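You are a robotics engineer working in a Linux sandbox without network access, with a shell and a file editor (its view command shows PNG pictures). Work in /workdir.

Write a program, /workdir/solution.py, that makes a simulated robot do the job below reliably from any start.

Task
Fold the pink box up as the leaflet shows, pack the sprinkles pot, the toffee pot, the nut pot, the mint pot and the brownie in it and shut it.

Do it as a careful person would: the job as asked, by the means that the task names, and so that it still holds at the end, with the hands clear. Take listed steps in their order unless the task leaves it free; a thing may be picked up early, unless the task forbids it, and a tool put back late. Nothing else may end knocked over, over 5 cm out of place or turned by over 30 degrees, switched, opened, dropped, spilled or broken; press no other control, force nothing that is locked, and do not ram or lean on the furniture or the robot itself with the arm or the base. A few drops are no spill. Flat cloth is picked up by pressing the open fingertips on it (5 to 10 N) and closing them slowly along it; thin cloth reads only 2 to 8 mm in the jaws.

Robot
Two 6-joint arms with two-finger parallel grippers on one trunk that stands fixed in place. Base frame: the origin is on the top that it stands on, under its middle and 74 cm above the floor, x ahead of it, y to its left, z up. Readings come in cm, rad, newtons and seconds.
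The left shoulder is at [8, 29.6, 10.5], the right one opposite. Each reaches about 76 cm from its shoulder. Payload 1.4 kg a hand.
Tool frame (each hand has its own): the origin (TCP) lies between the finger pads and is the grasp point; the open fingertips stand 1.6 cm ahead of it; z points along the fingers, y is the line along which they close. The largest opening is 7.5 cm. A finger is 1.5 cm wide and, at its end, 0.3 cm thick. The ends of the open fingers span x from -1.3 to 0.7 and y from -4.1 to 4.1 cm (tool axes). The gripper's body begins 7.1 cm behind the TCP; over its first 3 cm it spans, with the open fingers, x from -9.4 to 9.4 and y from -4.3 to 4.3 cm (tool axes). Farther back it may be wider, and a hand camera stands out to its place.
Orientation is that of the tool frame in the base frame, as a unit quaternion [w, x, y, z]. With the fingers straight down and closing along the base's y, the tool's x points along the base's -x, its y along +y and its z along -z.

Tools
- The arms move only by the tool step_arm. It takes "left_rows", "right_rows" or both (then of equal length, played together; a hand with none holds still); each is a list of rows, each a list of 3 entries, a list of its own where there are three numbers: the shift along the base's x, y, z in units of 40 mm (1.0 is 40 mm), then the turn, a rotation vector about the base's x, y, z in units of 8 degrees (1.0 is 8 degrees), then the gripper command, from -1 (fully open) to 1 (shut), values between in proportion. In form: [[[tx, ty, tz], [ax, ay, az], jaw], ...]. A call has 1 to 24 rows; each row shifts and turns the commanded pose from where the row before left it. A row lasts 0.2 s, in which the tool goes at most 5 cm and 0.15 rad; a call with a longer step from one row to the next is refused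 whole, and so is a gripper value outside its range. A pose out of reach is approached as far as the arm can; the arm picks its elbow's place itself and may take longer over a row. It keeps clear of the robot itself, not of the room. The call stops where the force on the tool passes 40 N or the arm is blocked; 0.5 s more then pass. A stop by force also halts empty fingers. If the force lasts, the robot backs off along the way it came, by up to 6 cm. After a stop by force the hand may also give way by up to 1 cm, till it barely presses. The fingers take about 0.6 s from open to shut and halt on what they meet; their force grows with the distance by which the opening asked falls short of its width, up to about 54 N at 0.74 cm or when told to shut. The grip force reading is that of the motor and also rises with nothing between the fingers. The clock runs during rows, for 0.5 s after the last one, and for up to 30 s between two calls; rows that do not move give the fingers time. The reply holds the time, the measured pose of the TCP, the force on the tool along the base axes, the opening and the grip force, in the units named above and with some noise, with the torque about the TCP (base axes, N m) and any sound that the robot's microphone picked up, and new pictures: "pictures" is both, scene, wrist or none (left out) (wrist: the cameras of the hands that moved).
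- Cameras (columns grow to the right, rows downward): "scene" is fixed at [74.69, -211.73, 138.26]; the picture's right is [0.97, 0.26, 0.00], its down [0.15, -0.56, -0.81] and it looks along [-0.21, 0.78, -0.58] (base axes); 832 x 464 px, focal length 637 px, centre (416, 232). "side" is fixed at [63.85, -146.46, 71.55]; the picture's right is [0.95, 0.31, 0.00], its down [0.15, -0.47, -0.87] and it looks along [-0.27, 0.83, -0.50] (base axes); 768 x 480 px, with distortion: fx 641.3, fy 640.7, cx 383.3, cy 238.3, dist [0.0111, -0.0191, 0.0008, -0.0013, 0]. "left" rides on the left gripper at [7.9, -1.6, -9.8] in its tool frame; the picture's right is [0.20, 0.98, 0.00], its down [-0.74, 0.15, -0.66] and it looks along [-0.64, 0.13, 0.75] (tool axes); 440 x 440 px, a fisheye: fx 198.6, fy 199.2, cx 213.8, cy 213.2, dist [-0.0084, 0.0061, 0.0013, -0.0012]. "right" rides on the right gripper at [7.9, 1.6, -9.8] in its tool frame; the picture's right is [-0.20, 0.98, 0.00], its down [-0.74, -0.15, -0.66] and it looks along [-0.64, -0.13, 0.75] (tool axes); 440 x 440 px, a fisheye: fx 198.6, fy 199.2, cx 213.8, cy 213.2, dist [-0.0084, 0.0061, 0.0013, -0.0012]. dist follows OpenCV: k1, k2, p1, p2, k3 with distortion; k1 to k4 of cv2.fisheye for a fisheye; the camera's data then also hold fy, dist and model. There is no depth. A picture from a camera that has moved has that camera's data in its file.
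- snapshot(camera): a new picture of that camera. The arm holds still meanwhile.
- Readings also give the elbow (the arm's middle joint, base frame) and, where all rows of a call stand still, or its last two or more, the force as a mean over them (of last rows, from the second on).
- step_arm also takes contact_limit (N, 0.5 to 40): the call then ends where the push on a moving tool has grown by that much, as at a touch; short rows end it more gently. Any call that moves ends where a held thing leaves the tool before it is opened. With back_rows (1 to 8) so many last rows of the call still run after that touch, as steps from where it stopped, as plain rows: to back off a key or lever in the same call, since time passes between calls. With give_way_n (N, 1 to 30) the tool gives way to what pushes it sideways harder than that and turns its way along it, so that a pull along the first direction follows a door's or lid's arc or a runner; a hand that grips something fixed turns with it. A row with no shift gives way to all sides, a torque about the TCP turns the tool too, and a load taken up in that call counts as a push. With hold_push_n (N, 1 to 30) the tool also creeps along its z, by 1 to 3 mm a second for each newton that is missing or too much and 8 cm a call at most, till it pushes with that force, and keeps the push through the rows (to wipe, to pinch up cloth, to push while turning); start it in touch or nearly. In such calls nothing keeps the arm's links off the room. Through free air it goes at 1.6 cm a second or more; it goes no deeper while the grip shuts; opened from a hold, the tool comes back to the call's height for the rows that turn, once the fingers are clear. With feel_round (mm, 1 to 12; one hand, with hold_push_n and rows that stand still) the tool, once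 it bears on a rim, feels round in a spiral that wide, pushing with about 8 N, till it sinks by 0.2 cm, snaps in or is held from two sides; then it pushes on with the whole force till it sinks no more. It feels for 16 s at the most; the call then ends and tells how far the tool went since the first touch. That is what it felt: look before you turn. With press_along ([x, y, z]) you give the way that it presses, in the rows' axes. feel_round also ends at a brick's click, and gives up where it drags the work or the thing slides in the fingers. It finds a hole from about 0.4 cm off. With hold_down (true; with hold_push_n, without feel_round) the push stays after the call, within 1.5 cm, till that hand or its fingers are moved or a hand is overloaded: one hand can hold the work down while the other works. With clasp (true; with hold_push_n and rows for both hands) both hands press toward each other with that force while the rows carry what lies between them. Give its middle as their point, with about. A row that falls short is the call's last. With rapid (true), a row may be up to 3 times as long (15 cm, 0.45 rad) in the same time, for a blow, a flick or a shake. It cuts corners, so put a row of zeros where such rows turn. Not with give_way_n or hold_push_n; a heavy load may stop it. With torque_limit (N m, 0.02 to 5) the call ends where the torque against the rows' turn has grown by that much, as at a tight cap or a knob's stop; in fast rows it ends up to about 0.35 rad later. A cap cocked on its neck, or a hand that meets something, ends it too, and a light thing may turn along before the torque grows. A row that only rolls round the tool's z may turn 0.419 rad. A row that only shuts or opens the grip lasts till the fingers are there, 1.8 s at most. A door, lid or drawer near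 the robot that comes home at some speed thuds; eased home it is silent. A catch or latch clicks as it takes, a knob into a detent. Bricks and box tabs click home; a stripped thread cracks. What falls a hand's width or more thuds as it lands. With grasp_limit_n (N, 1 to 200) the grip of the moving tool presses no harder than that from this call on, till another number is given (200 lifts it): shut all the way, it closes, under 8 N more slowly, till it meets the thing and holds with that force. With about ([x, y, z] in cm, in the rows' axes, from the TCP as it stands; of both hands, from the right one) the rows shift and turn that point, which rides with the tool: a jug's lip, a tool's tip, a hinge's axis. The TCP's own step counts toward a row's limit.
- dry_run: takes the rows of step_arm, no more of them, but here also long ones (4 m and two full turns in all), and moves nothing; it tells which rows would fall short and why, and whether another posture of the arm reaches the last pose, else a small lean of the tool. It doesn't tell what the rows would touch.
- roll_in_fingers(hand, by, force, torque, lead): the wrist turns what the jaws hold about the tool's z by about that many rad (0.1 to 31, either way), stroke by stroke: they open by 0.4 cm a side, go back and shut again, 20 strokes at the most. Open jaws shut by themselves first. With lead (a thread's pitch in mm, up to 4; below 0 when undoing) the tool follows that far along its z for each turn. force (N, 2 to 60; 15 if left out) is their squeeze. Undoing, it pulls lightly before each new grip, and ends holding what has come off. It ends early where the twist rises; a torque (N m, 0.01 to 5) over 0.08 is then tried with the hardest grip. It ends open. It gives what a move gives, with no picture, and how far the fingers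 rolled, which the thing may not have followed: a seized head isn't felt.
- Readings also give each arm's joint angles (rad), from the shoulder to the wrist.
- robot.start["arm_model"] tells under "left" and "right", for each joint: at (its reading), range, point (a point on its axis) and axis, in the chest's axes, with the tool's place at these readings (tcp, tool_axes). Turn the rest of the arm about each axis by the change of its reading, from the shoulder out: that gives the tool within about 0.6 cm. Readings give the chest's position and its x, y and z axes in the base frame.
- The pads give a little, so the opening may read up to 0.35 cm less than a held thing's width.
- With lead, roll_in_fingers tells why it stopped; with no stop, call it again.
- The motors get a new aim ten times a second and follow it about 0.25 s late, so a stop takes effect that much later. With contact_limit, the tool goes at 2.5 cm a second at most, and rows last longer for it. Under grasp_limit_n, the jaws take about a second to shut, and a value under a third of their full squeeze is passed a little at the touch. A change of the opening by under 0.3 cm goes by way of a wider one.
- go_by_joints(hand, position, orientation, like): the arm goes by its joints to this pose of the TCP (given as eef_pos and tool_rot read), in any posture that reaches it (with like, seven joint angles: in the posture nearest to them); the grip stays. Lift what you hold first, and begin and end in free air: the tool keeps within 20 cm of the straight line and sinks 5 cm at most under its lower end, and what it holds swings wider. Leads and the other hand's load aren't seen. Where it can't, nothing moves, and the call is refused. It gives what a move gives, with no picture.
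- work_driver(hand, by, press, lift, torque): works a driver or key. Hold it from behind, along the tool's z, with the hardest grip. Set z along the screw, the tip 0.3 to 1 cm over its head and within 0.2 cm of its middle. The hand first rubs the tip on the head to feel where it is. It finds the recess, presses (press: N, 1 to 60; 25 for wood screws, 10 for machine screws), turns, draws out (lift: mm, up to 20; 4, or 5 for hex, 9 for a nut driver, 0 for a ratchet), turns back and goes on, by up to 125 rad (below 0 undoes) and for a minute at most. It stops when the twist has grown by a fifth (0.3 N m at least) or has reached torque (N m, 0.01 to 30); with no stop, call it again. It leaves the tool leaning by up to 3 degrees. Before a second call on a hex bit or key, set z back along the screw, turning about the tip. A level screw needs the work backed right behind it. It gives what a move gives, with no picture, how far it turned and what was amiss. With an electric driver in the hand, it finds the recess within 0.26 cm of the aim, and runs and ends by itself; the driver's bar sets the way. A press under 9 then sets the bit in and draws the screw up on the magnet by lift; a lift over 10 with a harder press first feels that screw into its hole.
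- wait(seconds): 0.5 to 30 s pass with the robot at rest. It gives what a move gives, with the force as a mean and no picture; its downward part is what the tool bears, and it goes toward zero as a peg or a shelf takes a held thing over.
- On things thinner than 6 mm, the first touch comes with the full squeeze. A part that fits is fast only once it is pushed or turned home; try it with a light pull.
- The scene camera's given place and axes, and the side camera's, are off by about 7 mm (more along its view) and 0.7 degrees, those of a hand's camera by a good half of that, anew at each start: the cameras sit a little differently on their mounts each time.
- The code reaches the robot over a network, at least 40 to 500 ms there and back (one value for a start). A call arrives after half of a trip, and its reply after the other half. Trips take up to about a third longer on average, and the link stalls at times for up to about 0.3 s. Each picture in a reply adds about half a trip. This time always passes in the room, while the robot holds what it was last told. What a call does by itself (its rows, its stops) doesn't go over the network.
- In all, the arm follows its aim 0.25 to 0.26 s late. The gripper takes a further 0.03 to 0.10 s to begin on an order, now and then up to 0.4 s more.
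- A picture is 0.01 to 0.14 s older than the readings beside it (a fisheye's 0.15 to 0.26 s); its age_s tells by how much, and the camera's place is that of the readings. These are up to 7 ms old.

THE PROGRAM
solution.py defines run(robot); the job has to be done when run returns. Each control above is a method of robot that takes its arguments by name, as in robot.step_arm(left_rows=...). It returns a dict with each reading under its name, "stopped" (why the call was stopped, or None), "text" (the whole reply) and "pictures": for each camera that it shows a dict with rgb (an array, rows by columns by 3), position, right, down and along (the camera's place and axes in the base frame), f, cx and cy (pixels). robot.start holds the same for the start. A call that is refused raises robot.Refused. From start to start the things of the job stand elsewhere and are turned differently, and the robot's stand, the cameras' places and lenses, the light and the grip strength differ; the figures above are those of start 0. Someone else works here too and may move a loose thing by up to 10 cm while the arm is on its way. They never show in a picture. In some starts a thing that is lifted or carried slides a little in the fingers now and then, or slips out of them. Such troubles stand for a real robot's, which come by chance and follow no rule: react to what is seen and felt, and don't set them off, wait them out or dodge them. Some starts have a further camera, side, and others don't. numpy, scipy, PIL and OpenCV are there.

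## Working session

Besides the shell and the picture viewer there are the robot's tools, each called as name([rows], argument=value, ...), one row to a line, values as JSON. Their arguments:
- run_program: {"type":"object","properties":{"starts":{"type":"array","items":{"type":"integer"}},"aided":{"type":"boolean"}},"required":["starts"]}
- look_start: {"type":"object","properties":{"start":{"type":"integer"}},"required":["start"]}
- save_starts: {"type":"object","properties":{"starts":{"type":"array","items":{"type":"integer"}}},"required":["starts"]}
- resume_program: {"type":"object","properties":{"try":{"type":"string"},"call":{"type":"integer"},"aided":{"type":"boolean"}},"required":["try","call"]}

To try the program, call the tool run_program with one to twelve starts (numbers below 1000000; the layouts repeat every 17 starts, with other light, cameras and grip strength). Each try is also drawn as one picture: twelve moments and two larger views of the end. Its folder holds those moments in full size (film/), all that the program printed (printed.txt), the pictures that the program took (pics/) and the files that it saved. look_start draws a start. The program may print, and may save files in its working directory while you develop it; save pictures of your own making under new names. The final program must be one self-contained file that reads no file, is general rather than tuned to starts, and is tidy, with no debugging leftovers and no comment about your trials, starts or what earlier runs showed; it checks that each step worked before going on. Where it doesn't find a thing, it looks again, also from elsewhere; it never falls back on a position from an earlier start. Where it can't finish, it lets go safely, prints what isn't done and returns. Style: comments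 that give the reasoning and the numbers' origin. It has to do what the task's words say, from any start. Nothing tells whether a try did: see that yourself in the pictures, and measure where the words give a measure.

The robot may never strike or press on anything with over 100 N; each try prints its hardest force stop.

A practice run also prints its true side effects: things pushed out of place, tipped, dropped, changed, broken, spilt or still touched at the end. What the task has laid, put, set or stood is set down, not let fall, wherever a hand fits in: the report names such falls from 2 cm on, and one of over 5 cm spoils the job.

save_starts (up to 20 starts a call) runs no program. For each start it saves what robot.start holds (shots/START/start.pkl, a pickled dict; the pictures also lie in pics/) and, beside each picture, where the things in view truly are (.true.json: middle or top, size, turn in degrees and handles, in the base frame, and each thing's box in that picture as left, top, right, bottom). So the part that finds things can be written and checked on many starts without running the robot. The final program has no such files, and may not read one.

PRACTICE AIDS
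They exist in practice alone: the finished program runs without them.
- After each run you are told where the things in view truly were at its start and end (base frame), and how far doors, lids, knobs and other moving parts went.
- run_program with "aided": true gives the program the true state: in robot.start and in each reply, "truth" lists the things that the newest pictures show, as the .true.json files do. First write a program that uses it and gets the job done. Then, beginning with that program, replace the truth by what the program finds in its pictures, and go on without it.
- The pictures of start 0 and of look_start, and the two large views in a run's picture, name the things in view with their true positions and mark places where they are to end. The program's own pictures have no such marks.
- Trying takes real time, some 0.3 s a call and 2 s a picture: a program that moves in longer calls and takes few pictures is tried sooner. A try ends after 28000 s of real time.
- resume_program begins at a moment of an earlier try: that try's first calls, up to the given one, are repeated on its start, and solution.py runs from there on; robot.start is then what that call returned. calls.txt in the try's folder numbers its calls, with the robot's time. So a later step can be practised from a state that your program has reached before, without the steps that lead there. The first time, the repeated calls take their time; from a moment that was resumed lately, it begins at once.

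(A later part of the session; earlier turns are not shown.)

```bash
cd /workdir && cat src/00_head.py src/20_hand.py
```

```text
import math

import cv2
import numpy as np
from scipy.spatial.transform import Rotation

X, Y, Z = np.eye(3)


class GiveUp(Exception):
    """A step cannot be done; the text says which."""


class Stopped(Exception):
    """A move has not got to its end."""


def unit(v):
    v = np.asarray(v, float)
    return v / np.linalg.norm(v)


def exp(v):
    """Rotation matrix of a rotation vector in radians."""
    return cv2.Rodrigues(np.asarray(v, float))[0]


def log(R):
    return Rotation.from_matrix(R).as_rotvec()


def rot(axis, degrees):
    return exp(unit(axis) * math.radians(degrees))


def frame(z, x):
    """Tool axes with the fingers along z and the camera as near to x as can be."""
    z = unit(z)
    x = unit(x - z * (x @ z))
    return np.stack([x, np.cross(z, x), z], 1)


def heading(degrees):
    return np.array([math.cos(math.radians(degrees)), math.sin(math.radians(degrees)), 0.0])


def bearing(v):
    return math.degrees(math.atan2(v[1], v[0]))


def wrap(degrees, period=360):
    return (degrees + period / 2) % period - period / 2


# ---------------------------------------------------------------- the arm's geometry
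# Lengths and ranges are those of robot.start["arm_model"] for the right arm.
# The left arm is its mirror image and is worked in a mirrored world.
SHOULDER = np.array([6.0, -30.0, 10.5])
UPPER_ARM, FOREARM, FOREARM_BEND, WRIST_LINK = 26.4, 25.224, 0.2402, 7.4
WRIST_TO_TCP = np.array([4.4, 0.0, 16.62])
JOINT_LOW = np.array([-2.583, -1.536, FOREARM_BEND, -1.536, 0.035, -2.059])
JOINT_HIGH = np.array([3.019, 2.059, 3.054, 1.536, 3.107, 2.059])


def joints(p, R):
    """Joint angles for a tool pose, with each joint's axis and a point on it."""
    wrist = p - R @ WRIST_TO_TCP
    w = wrist - SHOULDER
    q1 = math.atan2(w[1], w[0])
    out, side = np.array([math.cos(q1), math.sin(q1), 0]), np.array([-math.sin(q1), math.cos(q1), 0])
    z = R[:, 2]
    pitch = math.atan2(z @ out, z[2]) % (2 * math.pi)
    link = math.sin(pitch) * out + math.cos(pitch) * Z
    u, v = (w - WRIST_LINK * link) @ out - 2, (w - WRIST_LINK * link)[2]
    cos_elbow = (u * u + v * v - UPPER_ARM ** 2 - FOREARM ** 2) / (2 * UPPER_ARM * FOREARM)
    elbow = math.acos(min(1, max(-1, cos_elbow)))
    q2 = math.atan2(u, v) - math.atan2(FOREARM * math.sin(elbow), UPPER_ARM + FOREARM * math.cos(elbow))
    q3 = elbow + FOREARM_BEND
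    x0 = math.cos(pitch) * out - math.sin(pitch) * Z
    y0 = np.cross(z, x0)
    q = np.array([q1, q2, q3, pitch - q2 - q3, math.acos(min(1, max(-1, z @ side))),
                  math.atan2(R[:, 0] @ y0, R[:, 0] @ x0)])
    p2 = SHOULDER + 2 * out
    p3 = p2 + UPPER_ARM * (math.sin(q2) * out + math.cos(q2) * Z)
    return q, np.array([Z, side, side, side, x0, z]), np.array([SHOULDER, p2, p3, wrist - WRIST_LINK * link, wrist, wrist])


def forward(q):
    """The tool pose for these joint angles."""
    out, side = heading(math.degrees(q[0])), heading(math.degrees(q[0]) + 90)
    def along(angle): return math.sin(angle) * out + math.cos(angle) * Z
    pitch = q[1] + q[2] + q[3]
    wrist = SHOULDER + 2 * out + UPPER_ARM * along(q[1]) + FOREARM * along(q[1] + q[2] - FOREARM_BEND) + WRIST_LINK * along(pitch)
    z = math.sin(q[4]) * along(pitch) + math.cos(q[4]) * side
    R = exp(q[5] * z) @ frame(z, along(pitch + math.pi / 2))
    return wrist + R @ WRIST_TO_TCP, R


def outward(p):
    """The level direction from the shoulder to this point."""
    return unit((p - SHOULDER) * [1, 1, 0])


def margin(p, R):
    """How far (rad) the nearest joint is from its stop, or the hand's camera from the arm's own foot (15 cm count as 1)."""
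    q = joints(p, R)[0]; camera = p + R @ [7.9, 1.6, -9.8] - SHOULDER
    return min((q - JOINT_LOW).min(), (JOINT_HIGH - q).min(), (math.hypot(*camera[:2]) - 9.5) / 15)



# N cm per rad, measured by pressing a fingertip on the table.
STIFFNESS = np.array([200.0, 300, 350, 18, 17, 8]) * 100


def loaded(p, R, force, point):
    """The pose to ask for, so that the soft joints stand at (p, R) while the tool presses with this force at this point."""
    _, axes, at = joints(p, R)
    give = np.cross(axes, point - at) @ force / STIFFNESS
    for j in range(5, -1, -1):
        H = exp(give[j] * axes[j])
        p, R = at[j] + H @ (p - at[j]), H @ R
    return p, R

# ---------------------------------------------------------------- one hand
TIP = 1.6
MIRROR = np.diag([1.0, -1.0, 1.0])
# State of the calibration: 6 joint offsets, 3 sags, camera mount (3 turns, 3 shifts), box x, y, yaw, its creases.
JOINTS, SAG, TURN, SHIFT, BOX, FOLDS = slice(0, 6), slice(6, 9), slice(9, 12), slice(12, 15), slice(15, 18), slice(18, None)
STATE = 18 + len(CREASES)


# The hand's outermost points in tool axes: open fingertips, body, camera.
HULL = np.array([(x, y, z) for y in (-4.3, 4.3) for x, z in ((0, 1.7), (-9.4, -7.1), (2, -7.1))] + [(10, y, -9) for y in (-1, 4)])


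def lowest(p, R):
    return p[2] + (HULL @ R[2]).min()


def hover(p, R, over):
    """This pose raised till the hand is so high over the table; tilted outward where the wrist's stop calls for it."""
    for tilt in range(0, 50, 4):
        Q = rot(np.cross(outward(p), Z), tilt) @ R
        q = p + Z * max(0, over - lowest(p, Q))
        if margin(q, Q) > 0.05: return q, Q
    return p + Z * max(0, over - lowest(p, R)), R


def mirrored(name):
    return name[:-1] + {'L': 'R', 'R': 'L'}.get(name[-1], name[-1])


class Hand:
    """Moves one arm in true coordinates, and learns from the box how these differ from the readings."""
    def __init__(s, robot, name):
        s.robot, s.name = robot, name
        s.M = MIRROR if name == 'left' else np.eye(3)
        s.x = np.zeros(STATE); s.x[SAG] = np.radians([0.14, 0.27, 0.55])
        s.P = np.diag(np.r_[np.radians([1.0, 2, 2, 2.5, 2.5, 3]), np.radians([0.06, 0.12, 0.3]), np.radians([0.5] * 3), [0.4] * 3, 2, 2, 0.1, [0.002] * len(CREASES)] ** 2)
        s.read(robot.start); s.sync(); s.gap = s.opening; s.limit = None

    def read(s, reply):
        s.reply = reply; w, *v = reply[s.name + '_tool_rot']
        s.read_p = s.M @ np.array(reply[s.name + '_eef_pos'], float)
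        s.read_R = s.M @ Rotation.from_quat([*v, w]).as_matrix() @ s.M
        s.force = s.M @ np.array(reply[s.name + '_wrist_force'], float)
        s.opening = reply[s.name + '_opening']

    def picture(s, pic):
        if s.name == 'right': return pic
        pic = dict(pic, rgb=np.ascontiguousarray(pic['rgb'][:, ::-1]), cx=pic['rgb'].shape[1] - 1 - pic['cx'])
        for key, sign in (('position', 1), ('right', -1), ('down', 1), ('along', 1)): pic[key] = sign * MIRROR @ pic[key]
        if pic.get('model') == 'radial': pic['dist'] = np.array(pic['dist']) * [1, 1, 1, -1, 1]
        return pic

    @staticmethod
    def levers(p, R):
        _, axes, at = joints(p, R)
        masses = ((1.2, (at[1] + at[2]) / 2, 1), (1.0, (at[2] + at[3]) / 2, 2), (0.6, at[4], 3), (0.9, p - 12 * R[:, 2], 3))
        out = np.cross(axes[1], Z)
        return axes, at, np.array([sum(0.0981 * m * ((c - at[j]) @ out) for m, c, last in masses if j <= last) for j in (1, 2, 3)])

    def bent(s, p, R, sign):
        """Reading -> truth (sign 1), truth -> reading (sign -1)."""
        axes, at, torque = s.levers(p, R); d = s.x[JOINTS].copy(); d[1:4] += s.x[SAG] * torque
        for j in range(5, -1, -1):
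            H = exp(sign * d[j] * axes[j]); p, R = at[j] + H @ (p - at[j]), H @ R
        return p, R

    def pose(s): return s.bent(s.read_p, s.read_R, 1)

    def sync(s):
        s.cmd = s.read_p, s.read_R; s.bias = np.zeros(6)

    def aim(s): return s.bent(*s.cmd, 1)

    def move(s, way, speed=3.0, turn=7.0, rest=0, picture=False, trimmed=False, may_stop=False, **options):
        """Through the poses (place, axes, gap; None: as before) at cm and degrees a row. Returns why it stopped."""
        p0, R0 = s.aim(); g0 = s.gap; steps = []
        if way and not trimmed: s.bias = np.zeros(6)
        for p, R, g in way:
            p, R, g = (p0 if p is None else p + s.bias[:3]), (R0 if R is None else exp(s.bias[3:]) @ R), (g0 if g is None else g)
            r = log(R @ R0.T); n = max(1, math.ceil(max(np.linalg.norm(p - p0) / speed, math.degrees(np.linalg.norm(r)) / turn) - 1e-6))
            steps += [(*s.bent(p0 + (p - p0) * t, exp(r * t) @ R0, -1), g0 + (g - g0) * t) for t in np.arange(1, n + 1) / n]
            p0, R0, g0 = p, R, g
        steps += [steps[-1] if steps else (*s.cmd, s.gap)] * rest
        CHECK(s, steps)
        while steps:
            part, steps, rows = steps[:24], steps[24:], []
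            for p, R, g in part:
                turned = log(s.M @ R @ s.cmd[1].T @ s.M)
                rows.append([(s.M @ (p - s.cmd[0]) / 4).tolist(), (np.degrees(turned) / 8).tolist(), float(np.clip(1 - g / 3.75, -1, 1))])
                s.cmd, s.gap = (p, R), g
            s.read(s.robot.step_arm(**{s.name + '_rows': rows}, pictures='wrist' if picture and not steps else 'none', **options))
            why = s.reply['stopped'] or ('out of reach' if 'out of reach' in s.reply['text'] else None)
            if why:
                s.sync(); break
        if way or why: SHOW(s)
        if why and not may_stop: raise Stopped(why)
        return why

    def go(s, p=None, R=None, gap=None, **options): return s.move([(p, R, gap)], **options)

    def note_lag(s):
        q, Q = s.pose(); a, A = s.aim(); s.bias = np.r_[a - q, log(A @ Q.T)]

    def trim(s, p, R, **options):
        """In free air: take out what the joints' friction left of the way."""
        s.note_lag()
        return s.go(p, R, rest=1, trimmed=True, **options)

    def track(s, way, most=26.0, **options):
        """Push something that gives: each step asks for as much more as the soft arm fell short at the last one."""
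        for pose in way:
            s.note_lag(); s.go(*pose, trimmed=True, **{'speed': 2.0, 'turn': 8.0, **options}); TIPS(s, pose)
            if np.linalg.norm(s.force) > most: raise Stopped('the card does not give')

    def settle(s, p, R, gap=None, within=0.13, **options):
        why = s.go(p, R, gap, **options)
        for _ in range(3):
            if why or np.linalg.norm(s.pose()[0] - p) < within: break
            why = s.trim(p, R)
        return why

    def travel(s, p, R, gap=None, over=9.0, **options):
        """Up, across by the joints (which keeps them off their stops), and down to this pose."""
        a, b = hover(*s.pose(), over), hover(p, R, over)
        qa, qb = joints(*a)[0], joints(*b)[0]
        n = max(1, math.ceil(np.abs(qb - qa).max() / 0.12))
        across = [hover(*forward(qa + (qb - qa) * t), over) for t in np.arange(1, n + 1) / n]
        return s.move([(*a, None)] + [(*q, gap) for q in across] + [(p, R, gap)], **{'speed': 4.0, 'turn': 8.0, **options})

    def draw_in(s, toward=None):
        """Fold the arm to 25 cm from its shoulder, where it can swing past the leaflet; then swing it to this bearing."""
        for b in [joints(*s.pose())[0][0]] + ([] if toward is None else [math.radians(toward)]):
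            s.travel(*forward([b, -0.37, 1.94, 1.07, math.pi / 2, 0]), 7.5, grasp_limit_n=200)

    # ---- the box frame
    def box(s): return np.array([*s.x[BOX][:2], 0.0]), rot(Z, math.degrees(s.x[BOX][2]))

    def at(s, *q):
        c, B = s.box(); return c + B @ np.array(q, float).ravel()

    def dir(s, *v): return s.box()[1] @ np.array(v, float).ravel()

    def on(s, panel, p, R, box=None, **angles):
        """Where a pose given on the flat blank gets to with this panel, for the box's present or given place."""
        Rs, ts = placements({**s.angles, **angles}); k = NAMES.index(panel); c, B = box or s.box()
        return c + B @ (Rs[k] @ np.array(p, float) + ts[k]), B @ Rs[k] @ R

    def put(s, box):
        s.x[BOX] = *box[0][:2], math.radians(bearing(box[1][:, 0]))

    @property
    def angles(s): return dict(zip(CREASES, np.degrees(s.x[FOLDS])))

    def expect(s, spread=8.0, **angles):
        """These creases have been bent to about these angles."""
        for name, a in angles.items():
            i = 18 + CREASES.index(name); s.x[i] = math.radians(a)
            s.P[i, :] = s.P[:, i] = 0; s.P[i, i] = math.radians(spread) ** 2

    def hear(s, other):
        """Take over what the other hand knows of the box; in the mirrored world left and right change places."""
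        s.x[BOX] = other.x[BOX] * [1, -1, -1] + [0, 0, math.pi]
        s.P[BOX, :] = s.P[:, BOX] = 0; s.loosen(1.5, 2.5)
        s.expect(1.5, **{mirrored(n): a for n, a in other.angles.items()})

    def loosen(s, cm, degrees):
        s.P[BOX, BOX] += np.diag([cm, cm, math.radians(degrees)]) ** 2

    # ---- seeing
    def view(s, fresh=True):
        if fresh: s.move([], rest=1, picture=True)
        pic = s.picture(s.reply['pictures'][s.name]); told = Camera(pic)
        v = View(pic); v.opening = s.opening; v.read_pose = s.read_p, s.read_R
        v.mount = s.read_R.T @ (told.p - s.read_p), s.read_R.T @ told.R
        s.place(v)
        v.block(hand_outline(s.opening, v, v.tool_R, v.tool_p))
        return v

    def place(s, v):
        v.tool_p, v.tool_R = s.bent(*v.read_pose, 1)
        v.p, v.R = v.tool_p + v.tool_R @ (v.mount[0] + s.x[SHIFT]), v.tool_R @ exp(s.x[TURN]) @ v.mount[1]

    def learn_mount(s, views):
        """The fingertips' place in the picture tells how the camera sits on its mount."""
        for side in (-1, 1):
            for _ in range(2):
                found = []
                for v in views:
                    tip = APEX * [1, side, 1] + [0, side * v.opening / 2, 0]
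                    def pixel(x): return v.lens((tip - v.mount[0] - x[SHIFT]) @ exp(x[TURN]) @ v.mount[1])
                    a = find_apex(v, pixel(s.x))
                    if a is not None: found.append(a - pixel(s.x))
            if not found: continue
            H = np.stack([(pixel(s.x + 1e-4 * e) - pixel(s.x)) / 1e-4 for e in np.eye(STATE)], 1)
            K = s.P @ H.T @ np.linalg.inv(H @ s.P @ H.T + 0.7 ** 2 * np.eye(2))
            s.x = s.x + K @ np.median(found, 0); s.P = s.P - K @ H @ s.P

    def fit(s, v):
        """Lay the box on this picture, and learn from it. The box stands on the table and the hand is free."""
        s.place(v); c, B = s.box(); axes, at, torque = s.levers(v.tool_p, v.tool_R)
        H = np.zeros((6, STATE)); H[:, JOINTS] = np.vstack([axes.T, np.cross(axes, v.p - at).T])
        H[:, SAG] = H[:, 1:4] * torque; H[:3, TURN] = H[3:, SHIFT] = v.tool_R
        H[3:5, 15:17] = -np.eye(2); H[:, 17] = -np.r_[Z, np.cross(Z, v.p - c)]
        H = np.vstack([B.T @ H[:3], B.T @ H[3:], np.eye(STATE)[FOLDS]])
        # What the model leaves out acts mostly as play in the wrist.
        play = H[:, 3:6] * math.radians(0.2)
        C = H @ s.P @ H.T + play @ play.T + np.diag([math.radians(0.1) ** 2] * 3 + [0.06 ** 2] * 3 + [math.radians(0.2) ** 2] * len(CREASES))
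        f = fit_card(v, B.T @ v.R, B.T @ (v.p - c), C, s.angles, (30, 22, 14, 8, 5, 3, 2.5))
        if f is None: return None
        K = s.P @ H.T @ np.linalg.inv(C)
        s.x = s.x + K @ f['x']; s.P = s.P - K @ (C - f['cov']) @ K.T; s.P = (s.P + s.P.T) / 2
        return f

    def study(s, views, moved=(1.0, 2.0), **unsure):
        """Fit the views after something has moved. unsure: crease -> angles that it may have, the likeliest first."""
        s.loosen(*moved); x, P = s.x.copy(), s.P.copy()
        def attempt(guess):
            s.x, s.P = x.copy(), P.copy(); s.expect(**guess)
            fits = [s.fit(v) for v in views]
            return sum(f['score'] for f in fits if f), guess, s.x, s.P, fits
        top = attempt({name: guesses[0] for name, guesses in unsure.items()})
        for name, guesses in unsure.items():
            for a in guesses[1:]:
                other = attempt({**top[1], name: a})
                if other[0] > top[0] + 4: top = other
        _, _, s.x, s.P, fits = top
        FIT(s, views, fits, unsure)
        return fits
```

```bash
cd /workdir && cat src/30_fold.py
```

```text
# ---------------------------------------------------------------- looking at the box
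def place(s, n, yaw):
    """A place for the box: s along the table's edge, n away from it, from the robot's middle."""
    return np.array([s + n, n - s, 0]) / math.sqrt(2), rot(Z, yaw)


def between(a, b, n=6):
    turn = wrap(bearing(b[1][:, 0]) - bearing(a[1][:, 0]))
    return [(a[0] + (b[0] - a[0]) * t, rot(Z, turn * t) @ a[1]) for t in np.arange(1, n + 1) / n]


def upright(p, tilt=0.0, roll=0.0):
    """Fingers down and tilted outward, camera toward the shoulder."""
    return rot(np.cross(outward(p), Z), tilt) @ frame(-Z, -outward(p)) @ rot(Z, roll)


def glance(h, x, y, z, roll=0.0, over=8.0):
    """A picture with the fingers over this point of the box."""
    p = h.at(x, y, z); h.travel(*hover(p, upright(p, 0 if roll else 12, roll), 0), 7.5, over=over, grasp_limit_n=200)
    return h.view()


def look(h, y, z=11.0, moved=(1.0, 2.0), **unsure):
    """Look at the box from its left and from its right: one view alone leaves a wall's angle open."""
    p, R = h.pose(); first = math.copysign(70, joints(p, R)[0][5])
    return h.study([glance(h, 0, y, z, roll) for roll in (first, -first)], moved, **unsure)


def best(plans):
    """Of several lists of poses, the index of the one that keeps farthest from the joints' stops."""
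    return int(np.argmax([min(0.3, min(margin(*q[:2]) for q in plan)) - 0.002 * i for i, plan in enumerate(plans)]))


# ---------------------------------------------------------------- side walls
REACH = 1.7
WALLS = place(48, -8, 66)


def pinch_ear(h, side):
    """One finger holds the side wall down, the other takes the ear's end and tilts it up."""
    name = 'earF' + 'LR'[side > 0]; angle = h.angles[name]; top = 44 - angle
    o, u = h.at(side * 10.8, -8.8, 0), h.dir(-Y); axis = np.cross(u, Z)
    def pose(cam, pitch, at, z, lean, gap, press=0.0):
        R = rot(axis, lean) @ rot(-u * np.sign(cam @ axis), pitch) @ frame(-Z, cam)
        tip = o + at * u + Z * (z + 0.45 * abs(R[2, 0]) + max(0, 0.3 * math.sin(math.radians(lean))))
        return loaded(tip + gap / 2 * rot(axis, lean) @ u - REACH * R[:, 2], R, -press * Z, tip)
    ways = [(h.dir(c * X), pitch) for pitch in (0, 8, -8, 16, -16) for c in (-side, side)]
    way = ways[best([[pose(*w, -1, 4, -3, 7.4), pose(*w, -1, 0, top, 6)] for w in ways])]
    p, R = pose(*way, -1, 1.3 + 5 * math.sin(math.radians(angle)), -3, 7.45)
    h.travel(p + 1.5 * Z, R, 7.45, over=7); h.settle(p, R)
    h.go(*pose(*way, -1, 0, -3, 7.45), speed=0.5, trimmed=True)
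    h.go(*pose(*way, -1.2, 0, -3, 1 + 5.92 * math.cos(math.radians(angle))), 0, rest=2, grasp_limit_n=11, trimmed=True)
    gap = min(h.opening, 7)
    h.move([(*pose(*way, -1 + 0.6 * t, 0.35, top * t, gap - 0.8 * t, 12), 0) for t in (0.2, 0.4, 0.6, 0.8, 1)], turn=8, trimmed=True)
    p, R = h.pose(); h.go(p - 0.5 * R[:, 2] + 0.3 * Z, R, 7.5, grasp_limit_n=200)
    h.go(p - 3 * R[:, 2] + 3 * Z)
    h.study([glance(h, side * 6, -9, 9, over=6)], **{name: (20, 5, 35)})
    return h.angles[name]


def lift_side(h, side, to=None):
    """Clamp the raised ear across its two edges: it is a lever for the side wall, and a handle for the blank."""
    wall, ear = 'side' + 'LR'[side > 0], 'earF' + 'LR'[side > 0]; to = to or h.box()
    p = (side * 11.33, -8.8 - 3.5 * math.cos(math.radians(h.angles[ear])), 2.2)
    grips = [rot(-X, pitch) @ frame(-Z, Y) for pitch in (8, 14, 2, 20)]
    R = grips[best([[h.on(wall, p, R), h.on(wall, p, R, to, **{wall: 62})] for R in grips])]
    q, Q = h.on(wall, p, R)
    h.travel(q + 3 * Z, Q, 6.5, over=7); h.settle(q + 0.4 * Z, Q, within=0.2)
    h.go(q, Q, trimmed=True); h.go(None, None, 0, rest=2, grasp_limit_n=40, trimmed=True)
    if np.linalg.norm(to[0] - h.box()[0]) > 0.1:
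        h.move([(*h.on(wall, p, R, b), 0) for b in between(h.box(), to)], speed=1.5, turn=4, trimmed=True); h.put(to)
    h.move([(*h.on(wall, p, R, **{wall: a}), 0) for a in (10, 20, 30, 40, 50, 62, 50, 40, 30)], turn=6, trimmed=True)
    h.go(None, None, 6.5, grasp_limit_n=200, trimmed=True)
    q, Q = h.pose(); h.go(q - 5 * Q[:, 2])
    look(h, -4, 9, **{wall: (26, 10), ear: (h.angles[ear],)})


WIDTH = {'side': 5.15, 'wing': 4.35, 'flap': 4.2}


def astride(name, along, pitch, cam, wall, hand, gap, depth=2.1):
    """A pose on the flat parent panel: the jaws lie astride this panel's free edge, turned about its crease by `hand`,
    and the outer pad's tip touches the panel, which is turned by `wall`, so deep below that edge."""
    at, axis = axis_of(name); out = np.cross(Z, axis)
    R = rot(axis, hand) @ frame(rot(Z, pitch) @ -out, cam * axis)
    tip = at + along * axis + rot(axis, wall) @ ((WIDTH[name[:4]] - depth) * out - CARD / 2 * Z)
    return tip + rot(axis, hand) @ Z * gap / 2 - REACH * R[:, 2], R


# The hand's lean and gap while the outer finger goes over the crease to the one that presses on the card.
FLATTEN = ((10, 6.8), (20, 6.1), (30, 5.4), (32, 4.7), (32, 4.0), (32, 3.2), (29, 2.4), (21, 1.9), (10, 1.5))


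def flatten(h, name, spots):
    """Fold an upright panel flat on its parent: one finger holds that down, just beyond the panel's sweep."""
    at, axis = axis_of(name); out = np.cross(Z, axis); width = WIDTH[name[:4]]; c, B = h.box()
    anchor = min(width + 0.4, 7.0 - width * math.cos(math.radians(h.angles[name])))
    def pose(along, pitch, cam, lean, gap, z=0.0, press=0.0):
        R = rot(axis, lean) @ rot(out, pitch) @ frame(-Z, cam * axis)
        tip = at + along * axis - anchor * out + Z * (CARD / 2 + z + 0.45 * abs(R[2, 0]) + 0.3 * math.sin(math.radians(lean)))
        p = tip + gap / 2 * rot(axis, lean) @ out - REACH * R[:, 2]
        return (*loaded(c + B @ p, B @ R, -press * B @ (Z + 0.1 * out), c + B @ tip), gap)
    grips = [(np.array([*spot, 0]) @ axis, pitch, cam) for spot in spots for pitch in (0, 10, -10, 20, -20) for cam in (1, -1)]
    grip = grips[best([[pose(*g, 0, 7.5, 6)] + [pose(*g, *w) for w in FLATTEN] for g in grips])]
    h.travel(*pose(*grip, 0, 7.5, 5.5), over=7, grasp_limit_n=25); h.settle(*pose(*grip, 0, 7.5, 0.8), within=0.2, speed=2)
    h.go(*pose(*grip, 0, 7.5, 0, 16), rest=1, trimmed=True)
    for w in FLATTEN:
        h.go(*pose(*grip, *w, 0, 20), turn=8, trimmed=True); PEEK(h)
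    h.move([pose(*grip, *w, 0, 16) for w in FLATTEN[-2::-1]] + [pose(*grip, 0, 7.5, 0, 8), pose(*grip, 0, 7.5, 6)], turn=8, trimmed=True)


def fold_side(h, side):
    """Clamp the half-raised side wall and fold it flat on the base, since it springs back by about 75 degrees."""
    wall, ear = 'side' + 'LR'[side > 0], 'earF' + 'LR'[side > 0]
    up = [(a, a, CARD) for a in np.linspace(45, 153, 11)]
    def pose(grip, *where, **more): return h.on('base', *astride(wall, *grip, *where, **more))
    grips = [(side * 3.2, side * pitch, -side) for pitch in (15, 22, 30, 38)]
    grip = grips[best([[pose(g, *w) for w in up] for g in grips])]
    # The lower finger goes in just under the wall's edge.
    q, Q = pose(grip, 45, 45, CARD); normal = h.dir(-side, 0, 1) / math.sqrt(2); gap = 4.0
    edge = h.on(wall, (side * 13.8, 0, 0), Q)[0]
    start = q + normal * ((edge - q) @ normal - 0.5 + gap / 2) + 0.4 * Q[:, 2]
    h.travel(start - 4 * Q[:, 2], Q, gap, over=7); h.settle(start - 3 * Q[:, 2], Q, within=0.2)
    h.go(start, Q, speed=1.5, trimmed=True)
    h.move([(start + (q - start) / 2, Q, 2.0), (q, Q, 0)], speed=0.5, rest=2, grasp_limit_n=40, trimmed=True)
    h.move([(*pose(grip, *w), 0) for w in up + up[-2:3:-1]], turn=6, trimmed=True)
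    h.go(None, None, 3, grasp_limit_n=200, trimmed=True)
    q, Q = h.pose(); h.go(q - 5 * Q[:, 2])
    look(h, -2, **{wall: (80, 50, 25), ear: (-2, 15), 'earB' + ear[-1]: (-2,)})


def tipped(box, hinge, degrees):
    """The box's pose when it is turned about the crease at this y, which stays on the table."""
    c, B = box; at = c + B @ [0, hinge, 0]; H = rot(B[:, 0], degrees)
    return at + H @ (c - at), H @ B


def carry(h, *stations, spots=(0, -5, 5), depth=2.6):
    """Hold the box by a side wall and take it through these poses, each a list of small steps."""
    plans = []
    for side in (-1, 1):
        wall = 'side' + 'LR'[side > 0]
        for y in spots:
            for pitch in (10, 25, 18, -5, -20):
                for cam in (Y, -Y):
                    p, R = (side * (13.8 + REACH - depth), y, CARD / 2), frame(rot(Z, side * pitch) @ (-side * X), cam)
                    plans.append([h.on(wall, p, R, b) for b in [h.box()] + sum(stations, [])])
    (q, Q), *way = plans[best(plans)]
    h.travel(q - (depth + 1) * Q[:, 2], Q, 3.5); h.go(q, Q, speed=1.5)
    h.go(None, None, 0, rest=2, grasp_limit_n=200)
    for steps in stations:
        h.move([(*w, 0) for w in way[:len(steps)]], speed=1.5, turn=4, rest=1); way = way[len(steps):]
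    h.put(stations[-1][-1])
    h.go(None, None, 3)
    q, Q = h.pose(); h.go(q - (depth + 2.4) * Q[:, 2])


# ---------------------------------------------------------------- the second hand
def hold_down(g, h, x, y, force=14):
    """The other hand presses on this point of the card, so that the box stays where it is."""
    h.draw_in(-50); g.hear(h); g.draw_in(bearing(g.at(-x, y, 0) - SHOULDER))
    views = [g.view()]
    for back, z in ((8, 12), (0, 5)):
        p = g.at(-x, y, z); p -= back * outward(p)
        g.travel(*hover(p, upright(p, 20), 0), over=5); views.append(g.view())
    g.learn_mount(views); g.study(views, (0, 0))
    tip = g.at(-x, y, CARD)
    ways = [[(tip - REACH * R[:, 2], R)] for R in (upright(tip, tilt) for tilt in range(25, 41, 5))]
    (p, R), = ways[best(ways)]
    g.move([(p + 2 * Z, R, 0), (p + 0.5 * Z, R, 0)], speed=1.5)
    g.move([], rest=20, hold_push_n=force, hold_down=True, press_along=[0, 0, -1]); SHOW(g)


def let_go(g):
    g.sync(); p, R = g.pose(); g.go(p + 7 * Z, R); g.draw_in()


# ---------------------------------------------------------------- ears
EARS = place(54, -1, 45)
# The edges of the shut fingers in tool axes, from the tip 5 cm up, as the hand's camera shows them.
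FINGERS = np.array([(x, side * (0.3 + 0.2 * d), 1.6 - d) for d in np.arange(0, 5.1, 0.25)
                    for x in (-0.7 - 0.65 * d, 0.7 + 0.08 * d) for side in (-1, 1)])


def touch(point, push, R, depth):
    """The TCP's place when the shut fingers, reaching so far below this point of an upright card's
    top edge, touch it from behind; and the slope of the side that touches."""
    rim = (FINGERS - TIP * Z) @ R.T
    near = (rim[rim[:, 2] < depth] @ push).max()
    return point - depth * Z - near * push - TIP * R[:, 2], (near - (rim[:4] @ push).max()) / depth


def fold_ear(h, side, end, peak):
    """Push the ear round with the shut fingers, far past square."""
    ear = 'ear' + 'FB'[end > 0] + 'LR'[side > 0]; start = h.angles[ear]
    def path(tilt, roll, swing):
        way, slopes = [], []
        for a in (start - 16, *np.linspace(start, peak, 12)):
            point, A = h.on(ear, (side * 13.5, end * 13.1, 0), np.eye(3), **{ear: a})
            R = upright(point, tilt, roll + side * end * swing * (a - peak / 2))
            p, slope = touch(point, unit(A[:, 2] * [1, 1, 0]), R, 2.4)
            way.append((p, R)); slopes.append(slope)
        return min(0.2, min(margin(*q) for q in [(way[0][0] + 3.5 * Z, way[0][1])] + way)) - 0.2 * np.mean(slopes[4:]) - 0.0005 * abs(tilt), way
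    _, way = max((path(tilt, roll, swing) for tilt in (-10, 0, 10, 20, 30) for roll in (-80, -40, 0, 40, 80) for swing in (-0.4, 0, 0.4)), key=lambda w: w[0])
    p, R = way[0]
    h.travel(p + 3.5 * Z, R, 0, grasp_limit_n=200)
    h.move([(*q, 0) for q in way], speed=1.5, rest=1); PEEK(h)
    h.move([(*q, 0) for q in way[-2:5:-1]] + [(*hover(*way[6], 7), 0)], speed=2)
    look(h, end * 2 - 4, **{ear: (0.55 * peak, 30, 0), 'side' + ear[-1]: (h.angles['side' + ear[-1]],)})


# ---------------------------------------------------------------- the front wall
FRONT = place(39.5, -1, 41)


def across(h, y, z, gap, lean, push=(0.0, 0.0)):
    """Jaws along the box, with the tip of the leading pad at this place and pushing so hard (y, z)."""
    R = h.box()[1] @ rot(X, lean) @ rot(-Y, 10) @ frame(-Z, -X); tip = h.at(-0.7, y, z + 0.08)
    ahead = h.dir(rot(X, lean) @ Y)
    return (*loaded(tip - gap / 2 * ahead - REACH * R[:, 2], R, h.dir(0, *push), tip), gap)


def on_front(panel, y, z, front, top=0.0, inner=0.0):
    """Where this point of the flat blank's middle line gets to, and the normal of the panel's outside."""
    Rs, ts = placements(dict(front=front, top=top, inner=inner)); k = NAMES.index(panel)
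    return Rs[k] @ [0, y, z] + ts[k], -Rs[k][:, 2]


def raise_front(h):
    """Take the free edge along its arc with the backs of the fingers, so that the jaws can get astride it."""
    way = []
    for a in np.linspace(h.angles['front'], 72, 7):
        c, s = math.cos(math.radians(a)), math.sin(math.radians(a)); along = np.interp(a, (20, 60), (6, 0))
        way.append(across(h, -9.75 - 10.65 * c, 10.65 * s - 2, 0, 14 - a / 7.5, (along * c + 3 * s, 2 * c - along * s)))
    p, R, _ = across(h, -11.2 - 10.65 * math.cos(math.radians(h.angles['front'])), 10.65 * math.sin(math.radians(h.angles['front'])) - 2.2, 0, 10)
    h.travel(p, R, 0, over=9); h.move(way + way[-2:2:-1] + [across(h, -21.5, 6, 0, 10)], speed=1.5)
    h.study([glance(h, -2, -13, 13, 60, over=11)], front=(36, 15))


def curl_inner(h):
    """Crease the wall's top: one finger takes the front wall down to the table while the other holds the free edge up,
    and then the jaws close over the two creases."""
    start = h.angles['front']
    def pose(front, bend, lean, slack=0.0, push=(0, 0)):
        anchor, _ = on_front('front', -11.8, CARD, front); edge, normal = on_front('inner', -19.8, 0, front, 0.54 * bend, 0.46 * bend)
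        back = rot(X, lean) @ -Y; gap = (edge - anchor) @ back
        if front + bend > 90 - lean: gap = (edge - anchor) @ normal / (back @ normal)
        anchor = anchor + slack * rot(X, lean) @ [0, 0.4, 1]
        return across(h, anchor[1], anchor[2] + 0.3 * max(0, math.sin(math.radians(-lean))), min(7.5, gap + 1.5 * slack), lean, push)
    p, R, gap = pose(start, 0, 10, 0.8)
    h.travel(p - 6 * R[:, 2], R, gap, over=11); h.settle(p, R, within=0.25, speed=2)
    h.track([pose(start * (1 - t), 68 * t, 10 - 12 * t) for t in (0, 0.2, 0.4, 0.6, 0.75, 0.9)], grasp_limit_n=30); PEEK(h)
    fold = [pose(0, bend, lean, 0, (0.5, -20)) for bend, lean in ((70, -3), (88, -12), (105, -21), (120, -29), (134, -33), (146, -34))]
    for w in fold: h.go(*w, turn=8); TIPS(h, w); PEEK(h)
    h.move(fold[-2::-1] + [pose(5, 65, 0, 1.5), pose(15, 60, 0, 2.5)], turn=8, may_stop=True)
    p, R = h.pose(); h.go(p + 6 * Z, R, grasp_limit_n=200)
    h.study([glance(h, -2, -13, 11, 60)], front=(15, 30), top=(42, 20, 0), inner=(32, 15, 0))


def roll_front(h):
    """Push the front wall up by its creased inner wall, press that over the ears, and squeeze the two together."""
    front, top, inner = (h.angles[n] for n in ('front', 'top', 'inner'))
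    def pose(front, top, inner, lean, radius, slack=None):
        tip, _ = on_front('inner', -14.94 - radius, 0, front, top, inner)
        tip -= 0.3 * np.clip((190 - front - top - inner) / 20, 0, 1) * rot(X, lean) @ Y
        return across(h, tip[1], tip[2], 0 if slack is None else (tip[1] + 9.3) / math.cos(math.radians(lean)) + slack, lean)
    more = max(4, (86 - top - inner) / 2)
    rise = [pose(front + (88 - front) * t, top + more * t, inner + more * t, 15, 2.4, None if t < 0.7 else 7 * (1.2 - t)) for t in np.linspace(0, 1, 9)]
    top, inner = top + more, inner + more
    over = [pose(90, top + (90 - top) * t, inner + (90 - inner) * t, 16 * (1 - t), 2.5 + 1.1 * min(1, 2 * t), 0) for t in (0.08, 0.2, 0.35, 0.5, 0.65, 0.8)]
    p, R, _ = rise[0]
    h.travel(p + h.dir(0, -1.5, 0), R, 0, over=10)
    for w in rise + over: h.track([w]); PEEK(h)
    h.go(*across(h, -8.8, 1.9, 0, 0, (1, -2)), rest=3, grasp_limit_n=35); PEEK(h)
    h.go(None, None, 3, grasp_limit_n=200); p, R = h.pose(); h.go(p + 6 * Z, R); PEEK(h)
```

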